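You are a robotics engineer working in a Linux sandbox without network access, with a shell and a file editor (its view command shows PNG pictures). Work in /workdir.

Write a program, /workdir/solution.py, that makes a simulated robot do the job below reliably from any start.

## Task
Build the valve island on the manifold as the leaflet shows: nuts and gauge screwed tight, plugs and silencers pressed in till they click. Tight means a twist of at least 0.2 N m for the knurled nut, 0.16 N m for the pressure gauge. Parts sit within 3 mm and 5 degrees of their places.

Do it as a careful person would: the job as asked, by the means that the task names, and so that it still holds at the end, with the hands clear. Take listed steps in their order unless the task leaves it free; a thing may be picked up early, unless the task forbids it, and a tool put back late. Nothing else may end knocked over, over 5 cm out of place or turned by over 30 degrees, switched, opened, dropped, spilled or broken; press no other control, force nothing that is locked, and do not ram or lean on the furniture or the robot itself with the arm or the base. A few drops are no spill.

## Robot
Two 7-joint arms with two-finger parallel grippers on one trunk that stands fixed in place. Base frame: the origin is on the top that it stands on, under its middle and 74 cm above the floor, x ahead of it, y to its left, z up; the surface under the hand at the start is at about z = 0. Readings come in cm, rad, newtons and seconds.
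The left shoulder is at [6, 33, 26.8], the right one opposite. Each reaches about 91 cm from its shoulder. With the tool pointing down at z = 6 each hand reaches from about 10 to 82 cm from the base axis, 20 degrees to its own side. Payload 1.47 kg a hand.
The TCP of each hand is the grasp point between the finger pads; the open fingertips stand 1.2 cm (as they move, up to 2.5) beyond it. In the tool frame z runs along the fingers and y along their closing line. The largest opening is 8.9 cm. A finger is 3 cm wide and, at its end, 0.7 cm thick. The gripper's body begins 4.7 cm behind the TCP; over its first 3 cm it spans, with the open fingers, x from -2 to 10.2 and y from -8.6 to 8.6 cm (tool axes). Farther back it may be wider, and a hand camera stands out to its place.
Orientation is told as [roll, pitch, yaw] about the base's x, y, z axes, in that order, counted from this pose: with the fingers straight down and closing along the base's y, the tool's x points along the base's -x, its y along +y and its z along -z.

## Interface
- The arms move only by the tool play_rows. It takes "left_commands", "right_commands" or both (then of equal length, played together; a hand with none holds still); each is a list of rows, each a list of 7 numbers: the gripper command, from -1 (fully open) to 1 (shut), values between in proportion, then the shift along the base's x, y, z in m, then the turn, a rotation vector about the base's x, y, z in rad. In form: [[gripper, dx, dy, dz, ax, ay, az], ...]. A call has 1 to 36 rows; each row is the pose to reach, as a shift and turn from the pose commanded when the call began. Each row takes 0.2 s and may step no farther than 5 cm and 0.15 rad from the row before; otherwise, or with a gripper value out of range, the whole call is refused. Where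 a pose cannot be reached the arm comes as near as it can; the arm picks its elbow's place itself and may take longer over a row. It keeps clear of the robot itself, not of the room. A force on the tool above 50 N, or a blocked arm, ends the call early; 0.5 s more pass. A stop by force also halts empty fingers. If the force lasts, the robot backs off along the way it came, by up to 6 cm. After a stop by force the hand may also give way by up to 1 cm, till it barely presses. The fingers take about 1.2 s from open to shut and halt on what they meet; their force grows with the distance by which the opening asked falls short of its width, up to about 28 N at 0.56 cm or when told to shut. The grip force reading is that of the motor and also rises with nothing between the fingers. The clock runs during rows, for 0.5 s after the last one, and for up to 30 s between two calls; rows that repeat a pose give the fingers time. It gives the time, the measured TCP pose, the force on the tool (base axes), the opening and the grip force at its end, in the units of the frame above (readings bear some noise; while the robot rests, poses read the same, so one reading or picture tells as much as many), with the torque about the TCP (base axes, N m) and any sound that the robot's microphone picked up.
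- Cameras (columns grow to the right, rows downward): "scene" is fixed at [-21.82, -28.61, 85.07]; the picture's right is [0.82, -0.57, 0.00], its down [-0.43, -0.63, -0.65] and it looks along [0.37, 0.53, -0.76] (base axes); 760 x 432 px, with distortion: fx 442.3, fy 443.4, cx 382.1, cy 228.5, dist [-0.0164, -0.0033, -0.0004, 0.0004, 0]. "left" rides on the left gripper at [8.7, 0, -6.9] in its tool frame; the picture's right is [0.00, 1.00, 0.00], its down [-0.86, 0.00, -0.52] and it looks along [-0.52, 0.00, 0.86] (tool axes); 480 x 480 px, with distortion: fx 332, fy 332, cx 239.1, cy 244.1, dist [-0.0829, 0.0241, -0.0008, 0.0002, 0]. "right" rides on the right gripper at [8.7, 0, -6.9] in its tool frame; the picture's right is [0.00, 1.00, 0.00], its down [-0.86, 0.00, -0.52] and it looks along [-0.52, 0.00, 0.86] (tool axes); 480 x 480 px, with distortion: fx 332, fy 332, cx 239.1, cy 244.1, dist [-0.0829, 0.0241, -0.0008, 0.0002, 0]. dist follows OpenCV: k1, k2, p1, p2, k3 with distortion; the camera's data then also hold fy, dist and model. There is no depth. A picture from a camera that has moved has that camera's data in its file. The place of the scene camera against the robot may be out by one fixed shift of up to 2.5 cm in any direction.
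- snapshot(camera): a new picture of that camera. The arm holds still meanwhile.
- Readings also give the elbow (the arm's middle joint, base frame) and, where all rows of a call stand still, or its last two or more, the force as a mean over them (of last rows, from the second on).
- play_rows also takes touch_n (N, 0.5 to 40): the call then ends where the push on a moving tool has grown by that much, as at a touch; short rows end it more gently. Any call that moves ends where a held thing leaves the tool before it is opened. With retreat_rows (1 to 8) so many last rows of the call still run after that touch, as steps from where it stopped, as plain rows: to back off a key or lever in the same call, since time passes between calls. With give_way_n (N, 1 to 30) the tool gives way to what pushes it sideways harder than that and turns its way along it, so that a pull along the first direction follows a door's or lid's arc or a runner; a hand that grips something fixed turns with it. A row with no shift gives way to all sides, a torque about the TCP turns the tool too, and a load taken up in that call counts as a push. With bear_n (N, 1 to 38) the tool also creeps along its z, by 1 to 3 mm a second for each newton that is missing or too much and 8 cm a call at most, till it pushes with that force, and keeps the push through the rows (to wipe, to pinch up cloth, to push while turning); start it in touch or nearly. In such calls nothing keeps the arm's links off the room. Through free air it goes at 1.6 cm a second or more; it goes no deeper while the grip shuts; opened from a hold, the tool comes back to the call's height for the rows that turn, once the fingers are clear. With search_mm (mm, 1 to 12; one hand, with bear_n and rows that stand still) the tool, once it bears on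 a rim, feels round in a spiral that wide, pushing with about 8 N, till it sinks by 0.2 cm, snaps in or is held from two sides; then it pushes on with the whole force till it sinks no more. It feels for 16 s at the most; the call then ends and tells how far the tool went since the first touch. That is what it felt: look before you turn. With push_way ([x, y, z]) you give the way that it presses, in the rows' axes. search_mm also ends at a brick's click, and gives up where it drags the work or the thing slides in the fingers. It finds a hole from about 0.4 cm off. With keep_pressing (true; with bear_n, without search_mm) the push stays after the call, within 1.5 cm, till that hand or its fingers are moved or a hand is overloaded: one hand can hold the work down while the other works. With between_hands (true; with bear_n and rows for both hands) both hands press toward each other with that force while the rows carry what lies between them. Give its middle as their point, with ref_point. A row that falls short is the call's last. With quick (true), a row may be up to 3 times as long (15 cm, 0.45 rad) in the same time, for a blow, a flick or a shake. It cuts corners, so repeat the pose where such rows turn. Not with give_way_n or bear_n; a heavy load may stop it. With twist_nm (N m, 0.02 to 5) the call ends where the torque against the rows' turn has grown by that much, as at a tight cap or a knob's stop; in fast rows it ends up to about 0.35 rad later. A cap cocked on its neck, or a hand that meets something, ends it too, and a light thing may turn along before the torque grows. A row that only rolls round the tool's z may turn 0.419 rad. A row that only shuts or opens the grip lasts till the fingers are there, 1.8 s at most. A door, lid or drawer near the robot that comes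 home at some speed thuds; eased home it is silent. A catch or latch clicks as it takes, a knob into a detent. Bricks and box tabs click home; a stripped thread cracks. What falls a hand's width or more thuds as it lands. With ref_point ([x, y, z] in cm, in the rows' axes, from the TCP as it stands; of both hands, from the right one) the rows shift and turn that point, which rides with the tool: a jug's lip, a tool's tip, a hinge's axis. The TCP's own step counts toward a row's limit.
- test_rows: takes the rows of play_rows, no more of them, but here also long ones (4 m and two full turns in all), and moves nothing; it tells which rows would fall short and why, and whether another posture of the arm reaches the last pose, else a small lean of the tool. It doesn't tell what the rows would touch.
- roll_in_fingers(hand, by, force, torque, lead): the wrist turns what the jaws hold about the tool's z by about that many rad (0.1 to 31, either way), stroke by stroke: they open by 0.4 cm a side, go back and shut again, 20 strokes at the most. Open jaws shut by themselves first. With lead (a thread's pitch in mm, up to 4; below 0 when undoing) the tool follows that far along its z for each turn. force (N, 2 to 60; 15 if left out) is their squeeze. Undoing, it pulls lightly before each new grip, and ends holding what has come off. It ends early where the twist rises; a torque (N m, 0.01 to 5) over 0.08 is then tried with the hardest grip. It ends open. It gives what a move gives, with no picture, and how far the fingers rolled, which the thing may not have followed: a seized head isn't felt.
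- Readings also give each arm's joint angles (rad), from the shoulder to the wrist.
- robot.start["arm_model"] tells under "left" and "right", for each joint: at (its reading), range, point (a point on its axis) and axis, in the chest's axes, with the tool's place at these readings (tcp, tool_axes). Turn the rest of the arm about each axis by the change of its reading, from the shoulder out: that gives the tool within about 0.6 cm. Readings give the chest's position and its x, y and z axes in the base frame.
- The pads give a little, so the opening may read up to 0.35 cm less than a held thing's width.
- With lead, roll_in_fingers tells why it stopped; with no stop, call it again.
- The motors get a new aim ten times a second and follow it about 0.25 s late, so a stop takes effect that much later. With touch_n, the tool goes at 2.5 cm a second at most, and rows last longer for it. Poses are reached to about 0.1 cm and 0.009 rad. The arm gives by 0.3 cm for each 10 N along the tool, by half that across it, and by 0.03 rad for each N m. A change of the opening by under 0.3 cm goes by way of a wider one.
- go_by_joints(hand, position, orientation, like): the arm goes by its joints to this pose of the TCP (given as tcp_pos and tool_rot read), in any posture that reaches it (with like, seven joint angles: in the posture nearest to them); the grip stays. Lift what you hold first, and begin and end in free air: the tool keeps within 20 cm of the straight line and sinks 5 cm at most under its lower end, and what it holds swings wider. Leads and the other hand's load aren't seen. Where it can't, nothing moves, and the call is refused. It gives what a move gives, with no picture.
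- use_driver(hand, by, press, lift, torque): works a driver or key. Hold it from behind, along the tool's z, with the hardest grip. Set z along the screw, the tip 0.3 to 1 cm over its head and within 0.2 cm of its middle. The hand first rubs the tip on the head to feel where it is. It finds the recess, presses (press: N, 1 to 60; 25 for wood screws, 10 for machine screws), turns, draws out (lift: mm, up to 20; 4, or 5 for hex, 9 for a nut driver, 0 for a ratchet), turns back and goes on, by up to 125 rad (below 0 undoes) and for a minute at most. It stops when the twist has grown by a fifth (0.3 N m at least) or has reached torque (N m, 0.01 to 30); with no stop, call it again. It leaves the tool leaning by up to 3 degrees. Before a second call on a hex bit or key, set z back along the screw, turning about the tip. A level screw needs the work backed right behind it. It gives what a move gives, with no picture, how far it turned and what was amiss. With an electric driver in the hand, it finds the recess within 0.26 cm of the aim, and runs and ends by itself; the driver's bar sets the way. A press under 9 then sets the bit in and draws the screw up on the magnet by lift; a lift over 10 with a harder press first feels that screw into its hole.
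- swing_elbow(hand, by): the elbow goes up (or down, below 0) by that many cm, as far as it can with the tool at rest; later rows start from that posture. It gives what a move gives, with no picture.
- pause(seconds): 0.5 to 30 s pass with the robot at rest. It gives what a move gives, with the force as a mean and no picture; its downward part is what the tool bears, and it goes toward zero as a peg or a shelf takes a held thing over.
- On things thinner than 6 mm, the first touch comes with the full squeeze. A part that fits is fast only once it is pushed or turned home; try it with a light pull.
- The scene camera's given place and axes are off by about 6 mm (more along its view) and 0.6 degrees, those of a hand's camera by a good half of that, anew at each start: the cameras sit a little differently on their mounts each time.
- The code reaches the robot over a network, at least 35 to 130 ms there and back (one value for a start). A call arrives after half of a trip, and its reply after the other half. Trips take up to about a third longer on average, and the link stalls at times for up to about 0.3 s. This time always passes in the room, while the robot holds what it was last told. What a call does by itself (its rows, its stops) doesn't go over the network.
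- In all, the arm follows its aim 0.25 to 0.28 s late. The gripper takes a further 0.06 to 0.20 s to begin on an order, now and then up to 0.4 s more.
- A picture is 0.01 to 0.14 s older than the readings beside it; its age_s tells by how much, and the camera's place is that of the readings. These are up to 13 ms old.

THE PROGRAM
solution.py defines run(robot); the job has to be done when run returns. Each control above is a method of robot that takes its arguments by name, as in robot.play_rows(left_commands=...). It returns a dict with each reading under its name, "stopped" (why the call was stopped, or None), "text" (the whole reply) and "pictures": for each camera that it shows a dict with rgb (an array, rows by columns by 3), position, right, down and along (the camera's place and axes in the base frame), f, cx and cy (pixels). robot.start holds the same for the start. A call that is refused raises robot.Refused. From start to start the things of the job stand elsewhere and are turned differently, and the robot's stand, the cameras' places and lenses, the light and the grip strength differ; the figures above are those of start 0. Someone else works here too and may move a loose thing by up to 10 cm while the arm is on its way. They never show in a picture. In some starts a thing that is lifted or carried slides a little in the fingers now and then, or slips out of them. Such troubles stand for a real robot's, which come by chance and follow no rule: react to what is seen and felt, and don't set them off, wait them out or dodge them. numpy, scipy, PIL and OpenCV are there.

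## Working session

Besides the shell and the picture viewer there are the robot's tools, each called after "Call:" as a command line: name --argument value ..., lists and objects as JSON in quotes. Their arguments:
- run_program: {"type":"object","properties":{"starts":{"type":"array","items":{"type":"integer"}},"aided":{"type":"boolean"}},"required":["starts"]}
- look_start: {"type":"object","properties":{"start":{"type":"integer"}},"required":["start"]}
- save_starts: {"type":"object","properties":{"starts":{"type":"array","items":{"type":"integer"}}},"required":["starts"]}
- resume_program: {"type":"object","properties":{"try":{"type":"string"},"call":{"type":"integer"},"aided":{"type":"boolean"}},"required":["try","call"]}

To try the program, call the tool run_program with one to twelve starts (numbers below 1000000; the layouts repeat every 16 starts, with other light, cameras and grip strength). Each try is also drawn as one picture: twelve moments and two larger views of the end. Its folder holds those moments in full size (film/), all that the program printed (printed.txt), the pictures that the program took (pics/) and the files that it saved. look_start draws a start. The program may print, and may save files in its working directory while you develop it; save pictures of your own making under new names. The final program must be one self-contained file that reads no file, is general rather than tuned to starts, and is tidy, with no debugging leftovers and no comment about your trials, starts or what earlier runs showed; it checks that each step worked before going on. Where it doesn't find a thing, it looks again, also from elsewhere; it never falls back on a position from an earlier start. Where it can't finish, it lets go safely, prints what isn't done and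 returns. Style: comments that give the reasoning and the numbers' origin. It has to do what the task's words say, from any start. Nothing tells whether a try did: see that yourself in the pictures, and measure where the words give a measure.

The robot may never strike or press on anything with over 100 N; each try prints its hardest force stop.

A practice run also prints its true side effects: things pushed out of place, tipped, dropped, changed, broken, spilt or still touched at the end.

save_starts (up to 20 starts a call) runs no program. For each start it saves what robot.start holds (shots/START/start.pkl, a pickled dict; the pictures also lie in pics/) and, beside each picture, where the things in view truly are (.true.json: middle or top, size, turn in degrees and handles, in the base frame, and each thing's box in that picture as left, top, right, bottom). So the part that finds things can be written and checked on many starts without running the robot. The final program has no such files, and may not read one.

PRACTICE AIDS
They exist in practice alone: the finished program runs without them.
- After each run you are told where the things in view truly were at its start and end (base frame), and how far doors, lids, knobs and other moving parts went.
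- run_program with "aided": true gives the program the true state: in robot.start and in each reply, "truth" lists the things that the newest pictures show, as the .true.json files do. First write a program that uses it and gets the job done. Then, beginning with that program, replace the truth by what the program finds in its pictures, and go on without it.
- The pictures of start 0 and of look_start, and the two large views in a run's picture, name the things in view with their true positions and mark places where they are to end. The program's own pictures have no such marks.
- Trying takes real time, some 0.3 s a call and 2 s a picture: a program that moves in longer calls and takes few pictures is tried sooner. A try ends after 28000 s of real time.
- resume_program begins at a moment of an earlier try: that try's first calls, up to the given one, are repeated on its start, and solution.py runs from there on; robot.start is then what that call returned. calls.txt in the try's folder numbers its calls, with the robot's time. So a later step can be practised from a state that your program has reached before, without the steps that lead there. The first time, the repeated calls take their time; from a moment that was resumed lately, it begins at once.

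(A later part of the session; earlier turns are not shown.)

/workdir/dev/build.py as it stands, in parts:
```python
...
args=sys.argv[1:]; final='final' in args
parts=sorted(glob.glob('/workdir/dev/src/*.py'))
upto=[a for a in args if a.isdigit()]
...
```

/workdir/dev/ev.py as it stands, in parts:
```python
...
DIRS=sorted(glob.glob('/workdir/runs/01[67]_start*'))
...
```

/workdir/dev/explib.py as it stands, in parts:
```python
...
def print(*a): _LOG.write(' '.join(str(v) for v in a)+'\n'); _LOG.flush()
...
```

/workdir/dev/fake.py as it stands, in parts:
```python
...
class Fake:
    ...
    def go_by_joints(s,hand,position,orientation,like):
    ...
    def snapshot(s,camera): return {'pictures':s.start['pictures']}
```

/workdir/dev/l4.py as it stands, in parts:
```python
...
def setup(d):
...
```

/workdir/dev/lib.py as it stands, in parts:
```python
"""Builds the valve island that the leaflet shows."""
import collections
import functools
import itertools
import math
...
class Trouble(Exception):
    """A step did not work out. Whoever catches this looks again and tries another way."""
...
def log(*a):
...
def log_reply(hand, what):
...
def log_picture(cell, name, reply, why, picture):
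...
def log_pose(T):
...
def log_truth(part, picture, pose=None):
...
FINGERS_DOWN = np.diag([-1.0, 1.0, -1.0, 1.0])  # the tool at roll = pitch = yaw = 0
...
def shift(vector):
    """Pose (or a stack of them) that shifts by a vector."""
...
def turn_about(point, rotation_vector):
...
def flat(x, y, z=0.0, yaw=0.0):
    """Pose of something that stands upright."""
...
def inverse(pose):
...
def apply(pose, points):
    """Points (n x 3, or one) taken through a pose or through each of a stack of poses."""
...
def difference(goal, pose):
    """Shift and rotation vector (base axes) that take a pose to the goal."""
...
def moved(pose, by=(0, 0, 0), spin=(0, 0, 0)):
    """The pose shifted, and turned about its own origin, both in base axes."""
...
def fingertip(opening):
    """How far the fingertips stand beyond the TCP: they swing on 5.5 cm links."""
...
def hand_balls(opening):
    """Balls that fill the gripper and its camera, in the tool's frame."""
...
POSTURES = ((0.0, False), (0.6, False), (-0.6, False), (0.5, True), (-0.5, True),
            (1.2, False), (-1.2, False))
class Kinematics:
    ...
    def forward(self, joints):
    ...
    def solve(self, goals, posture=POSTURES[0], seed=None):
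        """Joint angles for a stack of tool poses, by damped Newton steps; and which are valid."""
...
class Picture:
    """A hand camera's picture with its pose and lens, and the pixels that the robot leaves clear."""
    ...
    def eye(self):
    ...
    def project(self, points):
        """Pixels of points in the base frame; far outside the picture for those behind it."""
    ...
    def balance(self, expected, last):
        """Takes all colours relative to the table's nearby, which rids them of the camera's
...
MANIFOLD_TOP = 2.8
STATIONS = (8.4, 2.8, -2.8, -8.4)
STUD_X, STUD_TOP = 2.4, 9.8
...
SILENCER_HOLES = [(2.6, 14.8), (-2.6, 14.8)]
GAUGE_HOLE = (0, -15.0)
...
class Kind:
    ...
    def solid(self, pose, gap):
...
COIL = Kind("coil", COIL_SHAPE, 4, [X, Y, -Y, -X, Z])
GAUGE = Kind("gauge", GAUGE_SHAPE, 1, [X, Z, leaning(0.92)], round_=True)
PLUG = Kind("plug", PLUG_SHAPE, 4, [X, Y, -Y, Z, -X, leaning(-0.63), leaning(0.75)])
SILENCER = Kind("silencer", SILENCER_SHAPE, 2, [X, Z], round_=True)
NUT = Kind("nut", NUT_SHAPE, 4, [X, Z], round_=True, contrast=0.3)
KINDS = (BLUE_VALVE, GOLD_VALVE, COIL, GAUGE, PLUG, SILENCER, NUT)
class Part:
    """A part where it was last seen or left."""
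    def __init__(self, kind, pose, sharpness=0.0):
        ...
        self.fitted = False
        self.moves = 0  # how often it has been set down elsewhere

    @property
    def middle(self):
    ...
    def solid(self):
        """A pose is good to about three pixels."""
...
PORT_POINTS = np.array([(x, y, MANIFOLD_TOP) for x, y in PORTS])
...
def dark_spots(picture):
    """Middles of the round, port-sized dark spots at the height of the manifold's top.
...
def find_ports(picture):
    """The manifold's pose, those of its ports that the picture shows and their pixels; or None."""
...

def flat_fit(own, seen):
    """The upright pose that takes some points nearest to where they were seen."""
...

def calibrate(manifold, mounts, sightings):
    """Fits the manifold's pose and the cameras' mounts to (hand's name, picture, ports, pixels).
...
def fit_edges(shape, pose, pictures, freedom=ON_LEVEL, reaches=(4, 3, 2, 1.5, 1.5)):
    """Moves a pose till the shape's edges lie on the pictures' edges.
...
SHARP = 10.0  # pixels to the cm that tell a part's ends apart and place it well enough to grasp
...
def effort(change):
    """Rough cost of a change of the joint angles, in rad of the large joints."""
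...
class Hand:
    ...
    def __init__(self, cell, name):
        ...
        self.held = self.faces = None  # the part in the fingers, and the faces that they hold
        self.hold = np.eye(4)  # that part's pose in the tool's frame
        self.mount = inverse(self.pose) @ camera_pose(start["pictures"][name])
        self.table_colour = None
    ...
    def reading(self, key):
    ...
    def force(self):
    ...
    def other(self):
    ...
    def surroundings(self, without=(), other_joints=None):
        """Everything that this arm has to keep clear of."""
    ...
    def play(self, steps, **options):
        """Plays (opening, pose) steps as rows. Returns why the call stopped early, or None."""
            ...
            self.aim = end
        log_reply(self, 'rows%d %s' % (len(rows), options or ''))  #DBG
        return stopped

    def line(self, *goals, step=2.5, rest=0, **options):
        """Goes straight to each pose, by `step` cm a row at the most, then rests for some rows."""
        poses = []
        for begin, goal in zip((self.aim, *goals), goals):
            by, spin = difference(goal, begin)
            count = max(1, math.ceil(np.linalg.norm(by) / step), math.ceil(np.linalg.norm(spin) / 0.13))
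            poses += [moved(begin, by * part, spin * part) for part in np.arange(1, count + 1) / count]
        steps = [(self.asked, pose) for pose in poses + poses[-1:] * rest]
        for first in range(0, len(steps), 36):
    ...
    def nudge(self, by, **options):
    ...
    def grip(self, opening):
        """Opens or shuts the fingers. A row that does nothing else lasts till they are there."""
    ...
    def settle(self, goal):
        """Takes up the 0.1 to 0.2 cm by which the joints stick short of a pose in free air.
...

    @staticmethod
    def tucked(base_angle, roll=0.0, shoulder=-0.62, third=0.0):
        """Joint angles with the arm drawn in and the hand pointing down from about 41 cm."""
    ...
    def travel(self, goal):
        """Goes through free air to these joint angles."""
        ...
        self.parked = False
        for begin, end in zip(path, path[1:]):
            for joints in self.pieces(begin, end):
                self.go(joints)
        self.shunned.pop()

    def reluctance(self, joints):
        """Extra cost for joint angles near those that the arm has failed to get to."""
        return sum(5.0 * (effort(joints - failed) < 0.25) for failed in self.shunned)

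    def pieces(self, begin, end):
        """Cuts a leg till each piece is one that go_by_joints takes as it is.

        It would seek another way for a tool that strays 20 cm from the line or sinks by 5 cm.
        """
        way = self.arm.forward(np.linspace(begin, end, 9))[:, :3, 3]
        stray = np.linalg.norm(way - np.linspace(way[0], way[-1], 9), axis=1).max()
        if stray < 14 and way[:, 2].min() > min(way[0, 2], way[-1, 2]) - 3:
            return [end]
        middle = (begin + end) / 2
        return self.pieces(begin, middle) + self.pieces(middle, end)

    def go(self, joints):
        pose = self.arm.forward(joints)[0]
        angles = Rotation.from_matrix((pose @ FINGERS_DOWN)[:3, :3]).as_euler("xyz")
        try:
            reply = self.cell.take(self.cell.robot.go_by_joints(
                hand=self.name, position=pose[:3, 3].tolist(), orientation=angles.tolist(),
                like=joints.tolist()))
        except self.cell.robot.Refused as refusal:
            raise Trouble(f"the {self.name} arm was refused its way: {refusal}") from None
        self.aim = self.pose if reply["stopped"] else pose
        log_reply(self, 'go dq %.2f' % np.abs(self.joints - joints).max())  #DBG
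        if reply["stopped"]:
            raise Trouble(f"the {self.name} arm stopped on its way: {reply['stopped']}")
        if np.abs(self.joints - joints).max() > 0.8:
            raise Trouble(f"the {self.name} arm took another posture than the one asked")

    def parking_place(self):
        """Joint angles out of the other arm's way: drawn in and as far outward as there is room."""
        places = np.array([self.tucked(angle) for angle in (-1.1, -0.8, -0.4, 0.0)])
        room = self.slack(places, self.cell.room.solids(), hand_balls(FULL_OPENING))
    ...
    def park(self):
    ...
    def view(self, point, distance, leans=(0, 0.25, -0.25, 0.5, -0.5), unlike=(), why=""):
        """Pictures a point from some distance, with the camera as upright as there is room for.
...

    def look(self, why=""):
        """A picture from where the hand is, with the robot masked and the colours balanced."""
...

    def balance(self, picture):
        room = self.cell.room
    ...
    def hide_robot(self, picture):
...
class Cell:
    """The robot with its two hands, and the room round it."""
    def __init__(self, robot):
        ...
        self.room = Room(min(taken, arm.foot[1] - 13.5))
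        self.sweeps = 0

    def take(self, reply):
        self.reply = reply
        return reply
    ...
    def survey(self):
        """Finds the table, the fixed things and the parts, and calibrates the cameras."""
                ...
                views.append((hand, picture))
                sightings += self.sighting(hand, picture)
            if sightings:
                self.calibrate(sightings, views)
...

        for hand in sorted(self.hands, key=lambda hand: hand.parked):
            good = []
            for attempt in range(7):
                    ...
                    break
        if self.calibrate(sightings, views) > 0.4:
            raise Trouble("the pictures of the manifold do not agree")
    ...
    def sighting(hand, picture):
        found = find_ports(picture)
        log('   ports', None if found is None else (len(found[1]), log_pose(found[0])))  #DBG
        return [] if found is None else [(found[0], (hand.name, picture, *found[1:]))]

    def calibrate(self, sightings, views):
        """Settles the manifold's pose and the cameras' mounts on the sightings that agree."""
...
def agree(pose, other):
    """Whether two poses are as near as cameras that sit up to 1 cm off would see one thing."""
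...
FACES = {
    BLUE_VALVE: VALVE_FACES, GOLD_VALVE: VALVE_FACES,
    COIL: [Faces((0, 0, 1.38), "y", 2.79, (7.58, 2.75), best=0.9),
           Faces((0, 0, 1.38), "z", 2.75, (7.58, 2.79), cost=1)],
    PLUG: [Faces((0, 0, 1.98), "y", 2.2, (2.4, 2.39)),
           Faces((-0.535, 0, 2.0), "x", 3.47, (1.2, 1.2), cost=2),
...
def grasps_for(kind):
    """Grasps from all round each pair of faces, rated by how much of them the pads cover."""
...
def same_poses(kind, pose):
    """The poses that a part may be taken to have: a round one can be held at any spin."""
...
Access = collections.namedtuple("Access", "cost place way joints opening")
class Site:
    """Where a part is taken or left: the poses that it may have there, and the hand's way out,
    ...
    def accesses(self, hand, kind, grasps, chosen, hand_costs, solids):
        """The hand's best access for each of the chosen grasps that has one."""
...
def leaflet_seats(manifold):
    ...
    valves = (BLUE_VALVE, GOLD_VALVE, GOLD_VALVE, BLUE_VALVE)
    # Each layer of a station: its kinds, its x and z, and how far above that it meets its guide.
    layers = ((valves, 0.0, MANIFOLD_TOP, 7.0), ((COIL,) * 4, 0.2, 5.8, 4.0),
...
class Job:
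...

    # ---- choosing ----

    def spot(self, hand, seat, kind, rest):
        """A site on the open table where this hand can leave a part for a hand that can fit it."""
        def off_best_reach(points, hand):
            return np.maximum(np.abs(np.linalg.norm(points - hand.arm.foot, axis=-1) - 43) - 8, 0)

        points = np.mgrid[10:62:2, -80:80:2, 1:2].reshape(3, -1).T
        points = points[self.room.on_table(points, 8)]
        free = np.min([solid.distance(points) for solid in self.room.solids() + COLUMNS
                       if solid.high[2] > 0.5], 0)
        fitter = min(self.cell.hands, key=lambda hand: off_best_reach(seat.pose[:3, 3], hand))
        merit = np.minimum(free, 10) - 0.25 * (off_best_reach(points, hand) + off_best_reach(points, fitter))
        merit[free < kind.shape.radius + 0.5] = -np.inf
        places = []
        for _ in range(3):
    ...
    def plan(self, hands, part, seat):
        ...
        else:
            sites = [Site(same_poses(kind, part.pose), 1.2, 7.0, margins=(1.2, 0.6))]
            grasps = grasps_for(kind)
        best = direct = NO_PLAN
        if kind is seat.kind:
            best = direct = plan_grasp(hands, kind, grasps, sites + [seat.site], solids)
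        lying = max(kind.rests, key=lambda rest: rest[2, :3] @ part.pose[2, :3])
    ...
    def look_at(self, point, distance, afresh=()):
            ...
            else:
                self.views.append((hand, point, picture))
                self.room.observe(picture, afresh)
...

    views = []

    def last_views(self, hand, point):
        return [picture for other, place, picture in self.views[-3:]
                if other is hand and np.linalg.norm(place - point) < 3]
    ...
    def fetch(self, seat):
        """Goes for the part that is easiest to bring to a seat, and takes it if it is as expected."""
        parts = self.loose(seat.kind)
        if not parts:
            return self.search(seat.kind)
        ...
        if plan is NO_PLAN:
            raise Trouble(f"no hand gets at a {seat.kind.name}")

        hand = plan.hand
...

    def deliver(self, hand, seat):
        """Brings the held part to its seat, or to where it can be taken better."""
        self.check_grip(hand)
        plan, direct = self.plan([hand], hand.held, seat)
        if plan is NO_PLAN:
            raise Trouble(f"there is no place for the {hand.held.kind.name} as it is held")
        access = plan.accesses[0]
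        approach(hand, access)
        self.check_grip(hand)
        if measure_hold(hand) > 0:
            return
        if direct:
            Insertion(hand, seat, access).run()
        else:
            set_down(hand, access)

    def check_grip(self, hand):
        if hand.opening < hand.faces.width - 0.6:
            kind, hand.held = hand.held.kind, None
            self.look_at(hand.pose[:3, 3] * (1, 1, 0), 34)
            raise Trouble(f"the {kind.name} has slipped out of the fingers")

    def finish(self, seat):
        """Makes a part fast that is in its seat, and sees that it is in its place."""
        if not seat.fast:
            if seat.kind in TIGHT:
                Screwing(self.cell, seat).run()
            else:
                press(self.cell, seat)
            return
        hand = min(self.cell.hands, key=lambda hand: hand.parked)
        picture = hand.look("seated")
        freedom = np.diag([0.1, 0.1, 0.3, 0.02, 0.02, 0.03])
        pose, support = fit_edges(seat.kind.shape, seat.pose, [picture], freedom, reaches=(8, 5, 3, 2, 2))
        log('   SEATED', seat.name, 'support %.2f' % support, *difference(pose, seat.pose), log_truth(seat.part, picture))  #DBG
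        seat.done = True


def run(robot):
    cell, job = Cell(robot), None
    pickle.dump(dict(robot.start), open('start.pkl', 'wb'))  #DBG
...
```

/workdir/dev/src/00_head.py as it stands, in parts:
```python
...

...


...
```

```bash
cd /workdir; cp -r dev/src /tmp/src_018; python - <<'E'
import re
def sub(f, a, b, n=1):
    p='dev/src/'+f; s=open(p).read(); assert s.count(a)>=1, (f,a); open(p,'w').write(s.replace(a,b) if n==0 else s.replace(a,b,n))

# ---- motion ----
sub('50_motion.py','''        self.hold = np.eye(4)  # that part's pose in the tool's frame
''','''        self.hold = np.eye(4)  # that part's pose in the tool's frame,
        self.sure = True  # unless it has not been found there by sight or by feel
        self.refusals = 0  # grips given up in a row because the picture didn't bear them out
''')
sub('50_motion.py','''        log_reply(self, 'rows%d %s' % (len(rows), options or ''))  #DBG
        return stopped
''','''        log_reply(self, 'rows%d %s' % (len(rows), options or ''))  #DBG
        self.check_load()
        return stopped

    def check_load(self):
        """Fingers that have lost their part go on shutting."""
        if self.held is not None and self.opening < self.faces.width - 0.6:
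            kind, self.held = self.held.kind, None
            self.cell.lost.append((kind, self.pose[:3, 3]))
            raise Trouble(f"the {kind.name} has slipped out of the fingers")
''')
s=open('dev/src/50_motion.py').read()
a=s.index('        for begin, end in zip(path, path[1:]):\n            for joints in self.pieces'); b=s.index('    def parking_place')
s=s[:a]+'''        for begin, end in zip(path, path[1:]):
            self.follow(begin, end)
        self.shunned.pop()

    def reluctance(self, joints):
        """Extra cost for joint angles near those that the arm has failed to get to."""
        return sum(5.0 * (effort(joints - failed) < 0.25) for failed in self.shunned)

    def follow(self, begin, end):
        """Goes along a leg, halved till go_by_joints takes each piece as it is.

        It would seek another way for a tool that strays 20 cm from the line or sinks by 5 cm,
        and it may refuse to tip a load far in one go.
        """
        tools = self.arm.forward(np.linspace(begin, end, 9))
        way = tools[:, :3, 3]
        stray = np.linalg.norm(way - np.linspace(way[0], way[-1], 9), axis=1).max()
        steady = self.held is None or (tools[:, 2, :3] @ tools[0, 2, :3]).min() > math.cos(0.6)
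        if stray < 14 and way[:, 2].min() > min(way[0, 2], way[-1, 2]) - 3 and steady and self.go(end):
            return
        if effort(end - begin) < 0.15:
            raise Trouble(f"the {self.name} arm is refused its way")
        self.follow(begin, (begin + end) / 2)
        self.follow((begin + end) / 2, end)

    def go(self, joints):
        """One call of go_by_joints. Returns False if that is refused."""
        pose = self.arm.forward(joints)[0]
        angles = Rotation.from_matrix((pose @ FINGERS_DOWN)[:3, :3]).as_euler("xyz")
        try:
            reply = self.cell.take(self.cell.robot.go_by_joints(
                hand=self.name, position=pose[:3, 3].tolist(), orientation=angles.tolist(),
                like=joints.tolist()))
        except self.cell.robot.Refused:
            log('   refused', self.name, self.held is not None, self.joints, joints, traceback.format_exc()[-60:].strip())  #DBG
            return False
        self.aim = self.pose if reply["stopped"] else pose
        log_reply(self, 'go dq %.2f' % np.abs(self.joints - joints).max())  #DBG
        self.check_load()
        if reply["stopped"]:
            raise Trouble(f"the {self.name} arm stopped on its way: {reply['stopped']}")
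        if np.abs(self.joints - joints).max() > 0.8:
            raise Trouble(f"the {self.name} arm took another posture than the one asked")
        return True

'''+s[b:]
a=s.index('    def look(self, why=""):'); b=s.index('    def balance(self, picture):')
s=s[:a]+'''    def snapshot(self, why=""):
        reply = self.cell.robot.snapshot(camera=self.name)
        picture = Picture(reply["pictures"][self.name], self.pose, self.mount)
        log_picture(self.cell, self.name, reply, why, picture)  #DBG
        return picture

    def look(self, why=""):
        """A picture from where the hand is, with the robot masked and the colours balanced."""
        picture = self.snapshot(why)
        self.hide_robot(picture)
        self.balance(picture)
        return picture

'''+s[b:]
open('dev/src/50_motion.py','w').write(s)

# ---- calibration ----
sub('36_manifold.py','''def flat_fit(own, seen):''','''def ports_near(picture, manifold):
    """The same for a picture too close to show the ends, where the pose is known to some mm."""
    spots, _ = dark_spots(picture)
    off, nearest = cKDTree(spots).query(apply(manifold, PORT_POINTS))
    near = off < 0.45
    return (manifold, PORT_POINTS[near], picture.project(spots[nearest[near]])) if near.sum() > 4 else None


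def flat_fit(own, seen):''')
s=open('dev/src/60_survey.py').read()
a=s.index('        for hand in sorted(self.hands, key=lambda hand: hand.parked):\n            good'); b=s.index('        if self.calibrate(sightings, views) > 0.4')
s=s[:a]+'''        # Only pictures from near and far together tell a camera's shift from its tilt.
        for hand in sorted(self.hands, key=lambda hand: hand.parked):
            good = []
            for attempt in range(8):
                point = apply(room.manifold, (0, 2 * (-1) ** attempt, MANIFOLD_TOP))
                distance = (29, 18, 22, 18)[len(good)] + attempt - len(good)
                picture = hand.view(point, distance, unlike=good, why="cal")
                views.append((hand, picture))
                found = ports_near(picture, room.manifold) if good else find_ports(picture)
                log('   ports', None if found is None else (len(found[1]), log_pose(found[0])))  #DBG
                if found is not None and agree(found[0], room.manifold):
                    sightings.append((found[0], (hand.name, picture, *found[1:])))
                    good.append(picture)
                    self.calibrate(sightings, views)
                if len(good) == 4:
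                    break
'''+s[b:]
s=s.replace('''                sightings += self.sighting(hand, picture)
''','''                found = find_ports(picture)
                log('   ports', None if found is None else (len(found[1]), log_pose(found[0])))  #DBG
                if found is not None:
                    sightings.append((found[0], (hand.name, picture, *found[1:])))
''')
a=s.index('    @staticmethod\n    def sighting'); b=s.index('    def calibrate(self')
s=s[:a]+s[b:]
s=s.replace('''        self.sweeps = 0

''','''        self.sweeps = 0
        self.lost = []  # the kind of each part that has gone astray, and where that was noticed

''',1)
open('dev/src/60_survey.py','w').write(s)
E
cat > dev/src/80_handling.py <<'E'
# --------------------------------------------------------------------------------------
# Taking parts and putting them in
# --------------------------------------------------------------------------------------
TIGHT = {NUT: 0.2, GAUGE: 0.16}  # N m, as the task says
CLICKS = (PLUG, SILENCER)


class Seat:
    """A part's place on the manifold.

    The part meets the rim of its hole or the top of its stud `depth` cm above that place, and is
    surely in once it has sunk by `entry` more: about half of what it sinks without force.
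    """

    def __init__(self, name, kind, pose, depth, entry):
        self.name, self.kind, self.pose, self.depth, self.entry = name, kind, pose, depth, entry
        # A thread is best started with the tool upright, which can turn it at once.
        self.site = Site(same_poses(kind, pose), depth + 0.7, 4.0, lean_cost=2.0 if kind in TIGHT else 0.5)
        self.part = None  # what is in it,
        self.suspect = False  # whether working on that has gone wrong,
        self.fast = False  # whether it has been felt to be home, clicked or tight,
        self.done = False  # and whether it has then been found in its place


def approach(hand, access):
    """Travels to where an access begins, with the fingers as it wants them."""
    hand.other.park()
    if hand.held is None:
        hand.grip(min(access.opening, hand.asked))
    if effort(hand.joints - access.joints) > 0.05:
        hand.travel(access.joints)
    if hand.held is None:
        hand.grip(access.opening)


def withdraw(hand, way):
    """Goes back out along a way, straight up at first."""
    rise = way[1][2, 3] - hand.aim[2, 3]
    if rise > 0.1:
        hand.nudge(rise * Z, step=min(0.4 * rise + 0.3, 1.5))
    if hand.line(way[-1]):
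        raise Trouble("the hand stopped on its way out")


def fit_held(picture, shape, pose):
    """Fits a held part's edges with no more freedom than a grasp's and the camera's errors need.

    The camera lies between the planes of the pads, so the fingers hide nothing of the part.
    """
    across, closing, along = picture.tool[:3, :3].T
    freedom = np.array([(*0.06 * across, 0, 0, 0), (*0.1 * closing, 0, 0, 0), (*0.05 * along, 0, 0, 0),
                        (0, 0, 0, *0.01 * closing), (0, 0, 0, *0.01 * along)])
    return fit_edges(shape, pose, [picture], freedom, reaches=(4, 2.5, 1.5, 1.5))


def squared(hold, faces):
    """A hold with the faces drawn in between the pads and squared to them."""
    _, axis, _, middle = (hold @ faces.pose)[:3].T
    return shift(-middle[1] * Y) @ turn_about(middle, np.cross(axis, Y * np.sign(axis[1]))) @ hold


def take(hand, part, plan):
    """Grips a part, sees that it is between the fingers as planned, and lifts it."""
    access, faces = plan.accesses[0], plan.faces
    try:
        for pose, step in ((access.way[1], 0.5), (access.way[0], 0.3)):
            if hand.line(pose, step=step, touch_n=6):
                raise Trouble(f"the fingers met something on their way to the {part.kind.name}")
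        hand.settle(access.way[0])
        hand.grip(0.0)
        if not -0.4 < hand.opening - faces.width < 0.3:
            raise Trouble(f"the fingers shut to {hand.opening:.1f} cm on the {part.kind.name}")
        hold = squared(inverse(hand.pose) @ access.place, faces)
        picture = hand.snapshot("grip")
        pose, support = fit_held(picture, part.kind.shape, hand.pose @ hold)
        log('   gripped', part.kind.name, 'support %.2f' % support, *difference(inverse(hand.pose) @ pose, hold), log_truth(part, picture, hand.pose @ hold))  #DBG
        # The same doubt three times over comes from the light rather than from the part.
        if support < 0.42 and hand.refusals < 2:
            hand.refusals += 1
            raise Trouble(f"the {part.kind.name} is not between the fingers as it should be")
        hand.held, hand.faces, hand.hold, hand.sure, hand.refusals = part, faces, hold, True, 0
        hand.cell.room.parts.remove(part)
    except Trouble:
        hand.grip(access.opening)
        part.sharpness = min(part.sharpness, SHARP / 2)
        raise
    finally:
        withdraw(hand, access.way)


def let_go(hand, opening):
    """Opens the fingers and tells the room where the part is."""
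    part, hand.held = hand.held, None
    part.pose = hand.pose @ hand.hold
    hand.cell.room.parts.append(part)
    hand.grip(opening)
    return part


def follow_slip(hand):
    """Sees whether the held part has slid or tipped between the pads, and if so notes its hold.

    One picture hardly tells a shift along the line of sight, so slips count by how likely they
    are: weight pulls a part down and tips it about the pads, but doesn't push it aside.
    """
    picture, shape = hand.snapshot("hold"), hand.held.kind.shape
    known, (_, closing, _, pads) = hand.pose @ hand.hold, hand.pose[:3].T
    slips = np.array(list(itertools.product(np.arange(-1, 7) * 0.25, *[np.arange(-3, 4) * 0.3] * 2)))
    doubts = 0.08 + np.abs(slips) @ (0.03, 0.4, 0.12) + 0.1 * (slips[:, 0] < 0)
    found, best = known, fit_held(picture, shape, known)[1]
    log('   hold', hand.held.kind.name, 'support %.2f' % best, log_truth(hand.held, picture, known))  #DBG
    for doubt, (drop, aside, tip) in sorted(zip(doubts, slips), key=lambda slip: slip[0]):
        if 0.85 - doubt < best:  # no picture bears out more of the edges than that
            break
        guess = shift(aside * np.cross(closing, Z) - drop * Z) @ turn_about(pads, tip / shape.radius * closing)
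        pose, support = fit_held(picture, shape, guess @ known)
        if support - doubt > best and support > 0.5:
            found, best = pose, support - doubt
    if found is not known:
        hand.hold = squared(inverse(hand.pose) @ fit_held(picture, shape, found)[0], hand.faces)
        log('   SLIP', 'merit %.2f' % best, *difference(hand.pose @ hand.hold, known), log_truth(hand.held, picture, hand.pose @ hand.hold))  #DBG
    return found is not known


def set_down(hand, access):
    """Sets the held part on the open table, where whatever it touches first is the table."""
    try:
        if not hand.line(access.way[1], step=0.5, touch_n=6):
            hand.line(moved(access.way[0], -0.8 * Z), step=0.12, touch_n=2.5)
        part = let_go(hand, access.opening)
        part.pose, part.sharpness = moved(part.pose, (access.place - part.pose)[2, 3] * Z), SHARP / 2
        part.moves, part.in_the_way = part.moves + 1, False
    finally:
        withdraw(hand, access.way)


class Insertion:
    """Putting the held part into its seat, by feel."""

    # Holes take in what comes within 0.15 cm, so taps this far apart leave no gap. The first
    # figure is along the pads, where a part's place is least sure.
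    TAPS = sorted([(radius * math.cos(angle), radius * math.sin(angle))
                   for radius, count in ((0, 1), (0.2, 6), (0.4, 10))
                   for angle in np.arange(count) * math.tau / count],
                  key=lambda tap: math.hypot(tap[0], 1.4 * tap[1]))

    def __init__(self, hand, seat, access):
        self.hand, self.seat, self.access = hand, seat, access
        self.clicked = False

    @property
    def height(self):
        """How far the part stands above its place, if it has not slid in the fingers."""
        return (self.hand.pose @ self.hand.hold)[2, 3] - self.seat.pose[2, 3]

    def sink(self, to, force, step=0.12):
        """Lowers the part to a height, or till it bears. The robot stops 0.25 s late, which at
        0.12 cm a row adds some 4 N. Returns whether it bore."""
        stopped = self.hand.nudge((to - self.height) * Z, step=step, touch_n=force)
        self.clicked |= bool(re.search(r"heard:.*(snap|click)", self.hand.cell.reply["text"]))
        log('      height', self.height, 'clicked' * self.clicked)  #DBG
        return bool(stopped)

    def run(self):
        hand, seat = self.hand, self.seat
        try:
            self.find_entry()
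            if seat.kind in TIGHT:
                self.start_thread()
            else:
                seat.fast = self.click() if seat.kind in CLICKS else self.slide()
            seat.part = let_go(hand, self.access.opening)
            seat.part.pose, seat.part.fitted = seat.pose, True
        except Trouble:
            hand.sure = False
            raise
        finally:
            withdraw(hand, self.access.way)

    def find_entry(self):
        """Taps round the seat till the part sinks in. A part that hangs lower than thought meets
        the rim early, so the highest touch counts as the rim."""
        hand, seat = self.hand, self.seat
        home, rim, heights = self.access.place @ inverse(hand.hold), seat.depth, {}
        closing = home[:3, 1] * (1, 1, 0)

        def tap(along, aside):
            above = moved(home, along * np.cross(closing, Z) + aside * closing + (rim + 0.4) * Z)
            if not hand.line(above, step=0.5, touch_n=6):
                hand.settle(above)
                self.sink(max(seat.depth - 2 * seat.entry - 0.2, -0.3), 8 if seat.kind in CLICKS else 4)
            return self.height

        for offset in self.TAPS:
            heights[offset] = tap(*offset)
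            rim = max(rim, heights[offset])
            if rim > seat.depth + 1.0:
                raise Trouble(f"something is in the way over the place of the {seat.name}")
            deepest = min(heights, key=heights.get)
            if deepest != offset and heights[deepest] < min(rim - seat.entry, heights[offset] - 0.1):
                hand.nudge((rim + 0.4 - self.height) * Z)
                heights[deepest] = tap(*deepest)
            if self.height < rim - seat.entry:
                return
            hand.nudge((rim + 0.4 - self.height) * Z)
        raise Trouble(f"the {seat.name} finds no way in")

    def give_way(self):
        """Lets the stud, which now guides the part, have its way with the tool."""
        hand = self.hand
        hand.line(moved(hand.aim, (hand.pose - hand.aim)[:3, 3] * (1, 1, 0)))

    def slide(self):
        """Down the stud, and onto the pin that holds the part straight."""
        hand = self.hand
        stud = apply(self.seat.pose, self.seat.kind.shape.prisms[1].base)
        for _ in range(4):
            if not self.sink(1.0, 14, step=0.5):
                break
            self.give_way()
        for yaw in (0, 0, 0.025, -0.05, 0.075, -0.1, 0.05):  # half a degree is 0.04 cm at the pin
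            if yaw:
                hand.line(shift(0.2 * Z) @ turn_about(stud, yaw * Z) @ hand.aim, step=0.2)
            bore = self.sink(-0.5, 10, step=0.15)
            if self.height < 0.15:
                return bore and self.height > -0.2
            self.give_way()
        if self.height > 0.9:
            raise Trouble(f"the {self.seat.name} sticks {self.height:.1f} cm above its place")
        return False

    def click(self):
        """Pushes the part past its catch, which takes up to 15 N; the pads slip at about 20 N."""
        if not self.clicked or self.height > 0.13:
            self.sink(-0.6, 15)
        if abs(self.height) > 0.15:
            return False
        if not self.clicked:  # a click may go unheard: a light pull tells
            self.clicked = bool(self.hand.nudge(0.5 * Z, step=0.07, touch_n=3)) and self.height < 0.2
            self.sink(-0.3, 5)
        return self.clicked

    def start_thread(self):
        """Turns the part under a light push, as far as there is room, before it is let go."""
        hand, axis = self.hand, self.seat.pose[:3, 3]
        poses = np.array([turn_about(axis, -angle * Z) @ hand.aim for angle in np.arange(1, 13) * 0.125])
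        joints, solids, count = hand.joints, hand.surroundings(), 0
        balls = hand_balls(self.access.opening)
        for pose in poses:
            (joints,), (valid,) = hand.arm.solve(pose[None], seed=joints)
            if not valid or abs(joints[6]) > 2.6 or hand.slack(joints[None], solids, balls)[0] < 0.1:
                break
            count += 1
        if count:
            hand.play([(0.0, moved(pose, -0.1 * Z)) for pose in poses[:count]], twist_nm=0.2)
            turned = turn_about(axis, difference(hand.aim, self.access.way[0])[1] * Z)
            self.access = self.access._replace(way=turned @ self.access.way)


def plan_upright(cell, seat, point, width, opening, spans):
    """A hand, and its access with the fingers straight down to a point in a seat's frame, from
    which it can roll clockwise by one of these numbers of sixteenths of half a turn."""
    rolls = turn(Z, -np.arange(32) * math.pi / 16)
    tools = seat.pose @ shift(point) @ rolls @ FINGERS_DOWN @ shift(-fingertip(width) * Z)
    ways = Site(None, 3.5, 4.0).ways(tools)
    slack = way_slack(ways, width, opening, cell.room.solids([seat.part]), 0.05)
    best = (np.inf, None, None, 0)
    for hand, posture in itertools.product(cell.hands, POSTURES):
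        costs, joints = arm_costs(hand, ways, [posture])
        costs = np.where(slack > 0.05, costs + 1.2 * np.maximum(0.5 - slack, 0), np.inf)
        for begin, span in itertools.product(range(32), spans):
            index = (begin + np.arange(span + 1)) % 32
            cost = costs[index].max() + (24 / span if span else 0)  # short strokes take longer
            if cost < best[0] and np.abs(np.diff(joints[index], axis=0)).max(initial=0) < 0.5:
                best = (cost, hand, Access(cost, seat.pose, ways[:, begin], joints[begin], opening), span)
    if best[1] is None:
        raise Trouble(f"no hand gets at the {seat.name} from above")
    log('   upright', best[1].name, 'cost', best[0], 'span', best[3], best[2].joints)  #DBG
    return best[1:]


def press(cell, seat):
    """Presses on a seat's part with the shut fingertips, hard enough for a catch if it has one.
    Returns by how much its top then stands too high."""
    # Valves and coils are pressed over the pin that they sit on, clear of their stud.
    shape = seat.kind.shape
    point = (-1.7, 0, shape.prisms[0].length) if shape.radius > 3.5 else (0, 0, shape.corners[:, 2].max())
    hand, access, _ = plan_upright(cell, seat, point, 0.0, 0.0, [0])
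    approach(hand, access)
    try:
        if not hand.line(moved(access.way[0], 1.7 * Z), step=0.5, touch_n=6):
            hand.settle(hand.aim)
            hand.line(moved(access.way[0], -1.2 * Z), step=0.15, touch_n=4 if seat.kind in TIGHT else 20)
        log('   pressed', seat.name, hand.pose[2, 3] - access.way[0][2, 3])  #DBG
        return hand.pose[2, 3] - access.way[0][2, 3]
    finally:
        withdraw(hand, access.way)


class Screwing:
    """Running a nut or the gauge down its thread, stroke by stroke, and tightening it."""

    def __init__(self, cell, seat):
        self.seat, self.tight = seat, TIGHT[seat.kind]
        faces = FACES[seat.kind][0]
        # The pads are long enough to cover the part all the way down its thread.
        tips = (0, 0, 0.45 if seat.kind is NUT else 1.9)
        self.hand, self.access, span = plan_upright(cell, seat, tips, faces.width, faces.width + 0.9,
                                                    (16, 12, 8, 6, 4))
        self.width = faces.width
        self.stroke = 0.985 * span * math.pi / 16  # just short of half a turn at the most
        self.angle = self.turned = 0.0

    def poses(self, to, step):
        """The tool's poses from here to an angle of the stroke. Going forward it sinks a little
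        faster than the thread does, so as to keep a light push on it."""
        angles = np.linspace(self.angle, to, math.ceil(abs(to - self.angle) / step) + 1)
        return [moved(self.centre, -0.03 * angle * Z, -angle * Z) for angle in (*angles[1:], to)]

    def turn(self, to, step, **options):
        """Turns the part on to an angle of the stroke. Returns whether that was cut short."""
        stopped = self.hand.play([(0.0, pose) for pose in self.poses(to, step)], **options)
        if stopped:
            halfway = moved(self.centre, spin=-self.stroke / 2 * Z)
            to = self.stroke / 2 - difference(self.hand.aim, halfway)[1][2]
        self.angle, self.turned = to, self.turned + to - self.angle
        return bool(stopped)

    def regrip(self):
        """Opens, rolls back to the stroke's beginning and shuts."""
        hand = self.hand
        back = [(self.access.opening, pose) for pose in [hand.aim] * 2 + self.poses(0.0, 0.4)]
        if hand.play(back * bool(self.angle) + [(0.0, self.centre)] * 2):
            raise Trouble(f"the fingers met something round the {self.seat.name}")
        self.angle = 0.0
        if abs(hand.opening - self.width) > 0.4:
            raise Trouble(f"the fingers shut to {hand.opening:.1f} cm on the {self.seat.name}")

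    def tighten(self):
        """Turns on in small steps and reads the twist at rest. Returns the most that it held for
        two steps; that is all the pads can give once they ride over the nut's corners, which they
        do every eighth of a turn."""
        twists, most = [], 0.0
        while most < 1.5 * self.tight and len(twists) < 22:
            if self.angle > self.stroke - 0.05:
                self.regrip()
            self.turn(self.angle + 0.05, 0.06)
            twists.append(self.hand.reading("torque")[2])
            most = max(most, np.mean(twists[-2:]) if len(twists) > 1 else 0)
        log('   twists', np.array(twists), 'most', most, 'turned', self.turned)  #DBG
        return most

    def run(self):
        """Returns True once the part is tight, or False if the arm has to come anew first."""
        hand, access = self.hand, self.access
        approach(hand, access)
        try:
            if hand.line(access.way[0], step=0.5, touch_n=6):
                raise Trouble(f"the fingers met something on their way to the {self.seat.name}")
            hand.settle(access.way[0])
            self.centre = hand.aim
            # The threads take 41 and 25 rad. The gauge's wide drum doesn't slip in the pads, so
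            # it is turned slowly enough for a stop to come in time.
            while self.turned < 60:
                self.regrip()
                if self.turned and abs(hand.joints[2] - access.joints[2]) > 0.6:
                    return False  # the robot has let the elbow wander
                if self.turn(self.stroke, 0.4 if self.seat.kind is NUT else 0.22, twist_nm=0.13):
                    if self.tighten() > 1.1 * self.tight:
                        return True
            raise Trouble(f"the {self.seat.name} turns without getting tight")
        finally:
            hand.grip(access.opening)
            way = access.way.copy()
            way[:, :3, :3] = hand.aim[:3, :3]
            withdraw(hand, way)


E
python - <<'E'
def sub(f, a, b, n=1):
    p='/workdir/dev/src/'+f; s=open(p).read(); assert s.count(a)>=1, (f,a); open(p,'w').write(s.replace(a,b) if n==0 else s.replace(a,b,n))
sub('35_kinds.py','''        self.moves = 0  # how often it has been set down elsewhere
''','''        self.moves = 0  # how often it has been set down elsewhere
        self.in_the_way = False  # whether it has to be moved before the building goes on
''')
s=open('/workdir/dev/src/85_job.py').read()
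a=s.index('    # Each layer of a station'); b=s.index('    # ---- choosing ----')
s=s[:a]+'''    # Each layer of a station: its kinds, its x and z, and the seat's depth and entry.
    layers = ((valves, 0.0, MANIFOLD_TOP, 7.0, 0.7), ((COIL,) * 4, 0.2, 5.8, 4.0, 0.7),
              ((NUT,) * 4, STUD_X, 8.6, 1.1, 0.3), ((PLUG,) * 4, -2.2, 7.82, 0.78, 0.2))
    seats = [Seat(f"{kind.name} of station {number}", kind, manifold @ flat(x, y, z), *heights)
             for kinds, x, z, *heights in layers
             for number, (kind, y) in enumerate(zip(kinds, STATIONS), 1)]
    seats += [Seat(f"{name} silencer", SILENCER, manifold @ flat(*hole, 1.42), 1.38, 0.5)
              for name, hole in zip(("far", "near"), SILENCER_HOLES)]
    return seats + [Seat("gauge", GAUGE, manifold @ flat(*GAUGE_HOLE, 1.7), 1.1, 0.3)]


def pick_site(part):
    return Site(same_poses(part.kind, part.pose), 1.2, 7.0, margins=(1.2, 0.6))


class Job:
    def __init__(self, cell):
        self.cell, self.room = cell, cell.room
        self.seats = leaflet_seats(cell.room.manifold)
        self.views = []  # (hand, point, picture) of the last close looks

    def build(self):
        self.mark_hemmed_in()
        for seat in self.seats:
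            self.fill(seat)

    def fill(self, seat):
        """Takes one step after another from how things stand, till the seat's part is in place."""
        troubles = []
        log('SEAT', seat.name)  #DBG
        for _ in range(80):
            try:
                holder = next((hand for hand in self.cell.hands if hand.held is not None), None)
                if self.cell.lost:
                    self.recover(seat, *self.cell.lost.pop())
                elif holder is not None:
                    self.deliver(holder, seat)
                elif seat.part is None:
                    self.fetch(seat)
                else:
                    self.finish(seat)
            except Trouble as trouble:
                troubles.append(trouble)
                log('TROUBLE', trouble)  #DBG
            if seat.done:
                return
            if len(troubles) > 14:
                break
        raise Trouble(f"gave up on the {seat.name}" + "".join(f": {last}" for last in troubles[-1:]))

    def put_away(self):
        """Sets down whatever the hands still hold."""
        for hand in self.cell.hands:
            hand.sure = False
            for _ in range(4):
                with contextlib.suppress(Trouble):
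                    if hand.held is not None:
                        self.deliver(hand, self.seats[0])

'''+s[b:]
s=s.replace('''    # ---- choosing ----

''','''    # ---- choosing ----

    def mark_hemmed_in(self):
        """Marks the parts that the growing island would put out of reach before their turn."""
        for part in self.room.parts:
            turn_comes = [seat.kind for seat in self.seats].index(part.kind)
            if turn_comes > 1 and np.abs(apply(inverse(self.room.manifold), part.middle)[0]) < 16:
                solids = self.room.solids(self.room.parts)
                island = [seat.kind.solid(seat.pose, 0.15) for seat in self.seats[:turn_comes + 3]]
                now, later = (plan_grasp(self.cell.hands, part.kind, grasps_for(part.kind),
                                         [pick_site(part)], solids + more).cost for more in ([], island))
                part.in_the_way = later > max(now + 2, 7)
                log('   hemmed', part.kind.name, part.middle, now, later, part.in_the_way)  #DBG

''',1)
s=s.replace("sites = [Site(same_poses(kind, part.pose), 1.2, 7.0, margins=(1.2, 0.6))]","sites = [pick_site(part)]")
s=s.replace('''        if kind is seat.kind:
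            best = direct''','''        if kind is seat.kind and (hands[0].sure or sites):
            best = direct''')
s=s.replace('''    views = []

''','')
s=s.replace("self.views.append((hand, point, picture))","self.views = self.views[-2:] + [(hand, point, picture)]").replace("in self.views[-3:]","in self.views")
s=s.replace('''        parts = self.loose(seat.kind)
        if not parts:''','''        parts = [part for part in self.room.parts if part.in_the_way] or self.loose(seat.kind)
        if not parts:''')
s=s.replace('''            raise Trouble(f"no hand gets at a {seat.kind.name}")
''','''            part.in_the_way = False
            raise Trouble(f"no hand gets at a {part.kind.name}")
''')
a=s.index('    def deliver(self')
s=s[:a]+'''    def deliver(self, hand, seat):
        """Brings the held part to its seat, or to where it can be taken better."""
        plan, direct = self.plan([hand], hand.held, seat)
        if plan is NO_PLAN:
            raise Trouble(f"there is no place for the {hand.held.kind.name} as it is held")
        access = plan.accesses[0]
        approach(hand, access)
        if not direct:
            set_down(hand, access)
        elif not follow_slip(hand):
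            Insertion(hand, seat, access).run()

    def recover(self, seat, kind, point):
        """Looks for a part that has got away. It may have dropped into its seat."""
        known = len(self.loose(kind))
        for distance in (30, 40, 52):
            picture = self.look_at(point * (1, 1, 0), distance)
            if len(self.loose(kind)) > known:
                return
            if kind is seat.kind and np.linalg.norm((point - seat.pose[:3, 3])[:2]) < 5:
                if self.shows(seat, picture, 0.7):
                    seat.part = Part(kind, seat.pose)
                    seat.part.fitted = seat.suspect = True
                    return self.room.parts.append(seat.part)

    @staticmethod
    def shows(seat, picture, within):
        """Whether a picture shows a seat's part within so many cm of its place."""
        freedom = np.diag([0.1, 0.1, 0.3, 0.02, 0.02, 0.03])
        pose, support = fit_edges(seat.kind.shape, seat.pose, [picture], freedom, reaches=(8, 5, 3, 2, 2))
        by, spin = difference(pose, seat.pose)
        log('   SEATED', seat.name, 'support %.2f' % support, by, spin, log_truth(Part(seat.kind, seat.pose), picture))  #DBG
        return support > 0.42 and np.linalg.norm(by) < within and np.linalg.norm(spin) < 0.07

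    def finish(self, seat):
        """One step toward a part that is fast in its seat and known to be in its place. Where a
        picture doesn't show that, the fingertips have the last word."""
        hand = min(self.cell.hands, key=lambda hand: hand.parked)
        if seat.fast and self.shows(seat, hand.look("seated"), 0.27):
            seat.done = True
        elif seat.kind in TIGHT and not seat.fast and not seat.suspect:
            seat.suspect = True
            seat.fast = Screwing(self.cell, seat).run()
            seat.suspect = False
        else:
            self.feel(seat)

    def feel(self, seat):
        """Presses on a seat's part and acts on the height at which that stands."""
        height, part = press(self.cell, seat), seat.part
        seat.done = abs(height) < 0.12 and (seat.fast or seat.kind not in TIGHT)
        if seat.done:
            return
        seat.fast = seat.suspect = False
        if height < -0.3:
            seat.part = None
            self.room.parts.remove(part)
            self.cell.lost.append((seat.kind, seat.pose[:3, 3]))
        elif seat.kind not in TIGHT or height > seat.depth - seat.entry:
            # It is taken out to be put in anew.
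            site = Site(same_poses(seat.kind, moved(seat.pose, height * Z)), seat.site.rise - height, 4.0)
            plan = plan_grasp(self.cell.hands, seat.kind, grasps_for(seat.kind), [site, seat.site],
                              self.room.solids([part]))
            if plan is not NO_PLAN:
                approach(plan.hand, plan.accesses[0])
                take(plan.hand, part, plan)
                seat.part, part.fitted = None, False
        raise Trouble(f"the top of the {seat.name} was {height:.1f} cm off its height")


'''
open('/workdir/dev/src/85_job.py','w').write(s)
sub('00_head.py','import collections\n','import collections\nimport contextlib\n')
E
cat > dev/src/90_run.py <<'E'
def run(robot):
    cell, job = Cell(robot), None
    pickle.dump(dict(robot.start), open('start.pkl', 'wb'))  #DBG
    try:
        cell.survey()
        R = cell.room; pickle.dump((R.manifold, R.plate, R.leaflet, R.low, R.high, R.right_limit, {h.name: h.mount for h in cell.hands}), open('room.pkl', 'wb')); log('SURVEY', [sum(p.kind is k for p in R.parts) for k in KINDS])  #DBG
        job = Job(cell)
        job.build()
        print("The valve island is built.")
    except (Trouble, robot.Refused) as trouble:
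        undone = [seat.name for seat in job.seats if not seat.done] if job else ["all of it"]
        print(f"Stopped, {trouble}. Not done: {', '.join(undone)}.")
        if job:
            job.put_away()
    except Exception: log(traceback.format_exc()); print(traceback.format_exc()[-600:])  #DBG
    for hand in cell.hands:
        with contextlib.suppress(Trouble):
            hand.park()
    print("done", job and sum(seat.done for seat in job.seats), cell.reply["time"])  #DBG
E
python dev/build.py lib; python -m pyflakes dev/lib.py 2>/dev/null | head; cat dev/fake.py; cat dev/l4.py
```

```text
/workdir/dev/lib.py 2536 lines
# a kinematic stand-in for the robot: no physics, blank pictures. For checking plans offline.
import pickle,numpy as np,copy
class Refused(Exception): pass
class Fake:
    Refused=Refused
    def __init__(s,lib,start):
        s.l=lib; s.start=start; s.r={k:v for k,v in start.items()}; s.K={n:lib.Kinematics(start,n) for n in('left','right')}; s.r['stopped']=None; s.r['text']=''
    def _set(s,h,q,T):
        s.r=dict(s.r); s.r[h+'_joint angles']=list(q); s.r[h+'_tcp_pos']=T[:3,3].copy(); s.r[h+'_tool_rot']=s.l.Rotation.from_matrix((T@s.l.FINGERS_DOWN)[:3,:3]).as_euler('xyz'); s.r['time']+=1
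    def go_by_joints(s,hand,position,orientation,like):
        s._set(hand,np.array(like),s.l.tool_pose(position,*orientation)); return s.r
    def play_rows(s,**k):
        for h in('left','right'):
            if h+'_commands' in k:
                row=np.array(k[h+'_commands'][-1]); T=s.l.moved(s.l.tool_pose(s.r[h+'_tcp_pos'],*s.r[h+'_tool_rot']),row[1:4]*100,row[4:])
                q,v=s.K[h].solve(T[None],seed=np.array(s.r[h+'_joint angles'])); s._set(h,q[0],T); s.r[h+'_opening']=(1-row[0])/2*8.9
        return s.r
    def snapshot(s,camera): return {'pictures':s.start['pictures']}
from ev import *
from fake import Fake
def setup(d):
    st=pickle.load(open(d+'/start.pkl','rb')); F=Fake(lib,st); c=Cell(F); R,m=room_of(d); c.room=R
    for h in c.hands: h.mount=m[h.name]
    for h in c.hands:
        q=h.parking_place(); F._set(h.name,q,h.arm.forward(q)[0]); c.reply=F.r; h.aim=h.pose; h.parked=True
    R.parts=[Part(KINDS[k],T,max(s,15)) for k,T,s in pickle.load(open(d+'/parts.pkl','rb'))]
    return c,R
if __name__=='__main__':
  for k in KINDS:
    t=time.time(); g=grasps_for(k); print(k.name,len(g.costs),'%.2f'%(time.time()-t),g.costs.min())
  SE=[(k,flat(0,y,2.8),7.0) for k,y in zip((BLUE_VALVE,GOLD_VALVE,GOLD_VALVE,BLUE_VALVE),STATIONS)]+[(COIL,flat(.2,y,5.8),4.0) for y in STATIONS]+[(NUT,flat(2.4,y,8.6),1.2) for y in STATIONS]+[(PLUG,flat(-2.2,y,7.82),.78) for y in STATIONS]+[(SILENCER,flat(x,y,1.42),1.38) for x,y in SILENCER_HOLES]+[(GAUGE,flat(0,-15,1.7),1.1)]
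  for d in DIRS[int(sys.argv[1]):int(sys.argv[2])]:
    c,R=setup(d); out=[]; t0=time.time()
    for kind,T,depth in SE:
        T=R.manifold@T; best=(NO_PLAN,None); cand=[p for p in R.parts if p.kind is kind and not p.fitted]
        for p in cand:
            P=plan_grasp(c.hands,kind,grasps_for(kind),[Site(same_poses(kind,p.pose),1.2,7,(1.2,.6)),Site(same_poses(kind,T),depth+.6,4)],R.solids([p]))
            if P.cost<best[0].cost: best=(P,p)
            if P.cost<3.5: break
        P,p=best
        if p is None:
            if cand: p=cand[0]; out.append('NONE %s %s t%.0f'%(kind.name,p.middle,math.degrees(tilt_of(p.pose))))
            else: p=Part(kind,T); R.parts.append(p)
        else:
            a,b=P.accesses
            if P.cost>5: out.append('%s %s t%.0f %s cost %.1f (%.1f %.1f) w%.1f leans %.0f %.0f q3 %.1f %.1f J6 %.1f %.1f J7 %.1f %.1f'%(kind.name,p.middle,math.degrees(tilt_of(p.pose)),P.hand.name[0],P.cost,a.cost,b.cost,P.faces.width,math.degrees(lean_of(a.way[0])),math.degrees(lean_of(b.way[0])),a.joints[2],b.joints[2],a.joints[5],b.joints[5],a.joints[6],b.joints[6]))
        p.pose=T; p.fitted=True
    print(d[-2:],R.manifold[:2,3],'%.0fs'%(time.time()-t0)); print('\n'.join('    '+o for o in out),flush=True)
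```

```bash
cd /workdir/dev; export OMP_NUM_THREADS=1 OPENBLAS_NUM_THREADS=1; cat > /tmp/m1.py <<'E'
import sys; sys.path.insert(0,'/workdir/dev')
from l4 import *
for d in DIRS[int(sys.argv[1]):int(sys.argv[2])]:
    c,R=setup(d); t=time.time(); J=Job(c); J.mark_hemmed_in()
    print(d[-2:],R.manifold[:2,3],'%.1fs'%(time.time()-t),[(p.kind.name,p.middle) for p in R.parts if p.in_the_way],flush=True)
E
python /tmp/m1.py 0 8 > /tmp/o1 2>&1 & python /tmp/m1.py 8 16 > /tmp/o2 2>&1; wait; cat /tmp/o1 /tmp/o2
```

```text
28 [ 26. -11.] 4.8s []
29 [30.99 24.02] 5.0s []
30 [31.   23.99] 3.5s []
31 [ 26. -21.] 2.8s [('plug', array([ 18.79, -34.45,   1.59]))]
32 [21. 24.] 4.5s []
33 [ 26.02 -21.  ] 3.2s [('plug', array([ 18.65, -15.28,   1.1 ]))]
34 [ 26. -21.] 2.3s []
35 [31.   23.99] 3.5s []
36 [ 26.   -21.02] 5.2s []
37 [31. 24.] 5.6s []
38 [ 26.01 -10.99] 4.5s []
39 [ 26.   -10.99] 6.6s []
40 [ 26.01 -15.99] 6.4s []
41 [ 21.   -10.99] 4.6s []
42 [20.99  3.98] 5.4s []
43 [ 26. -16.] 2.4s []
```

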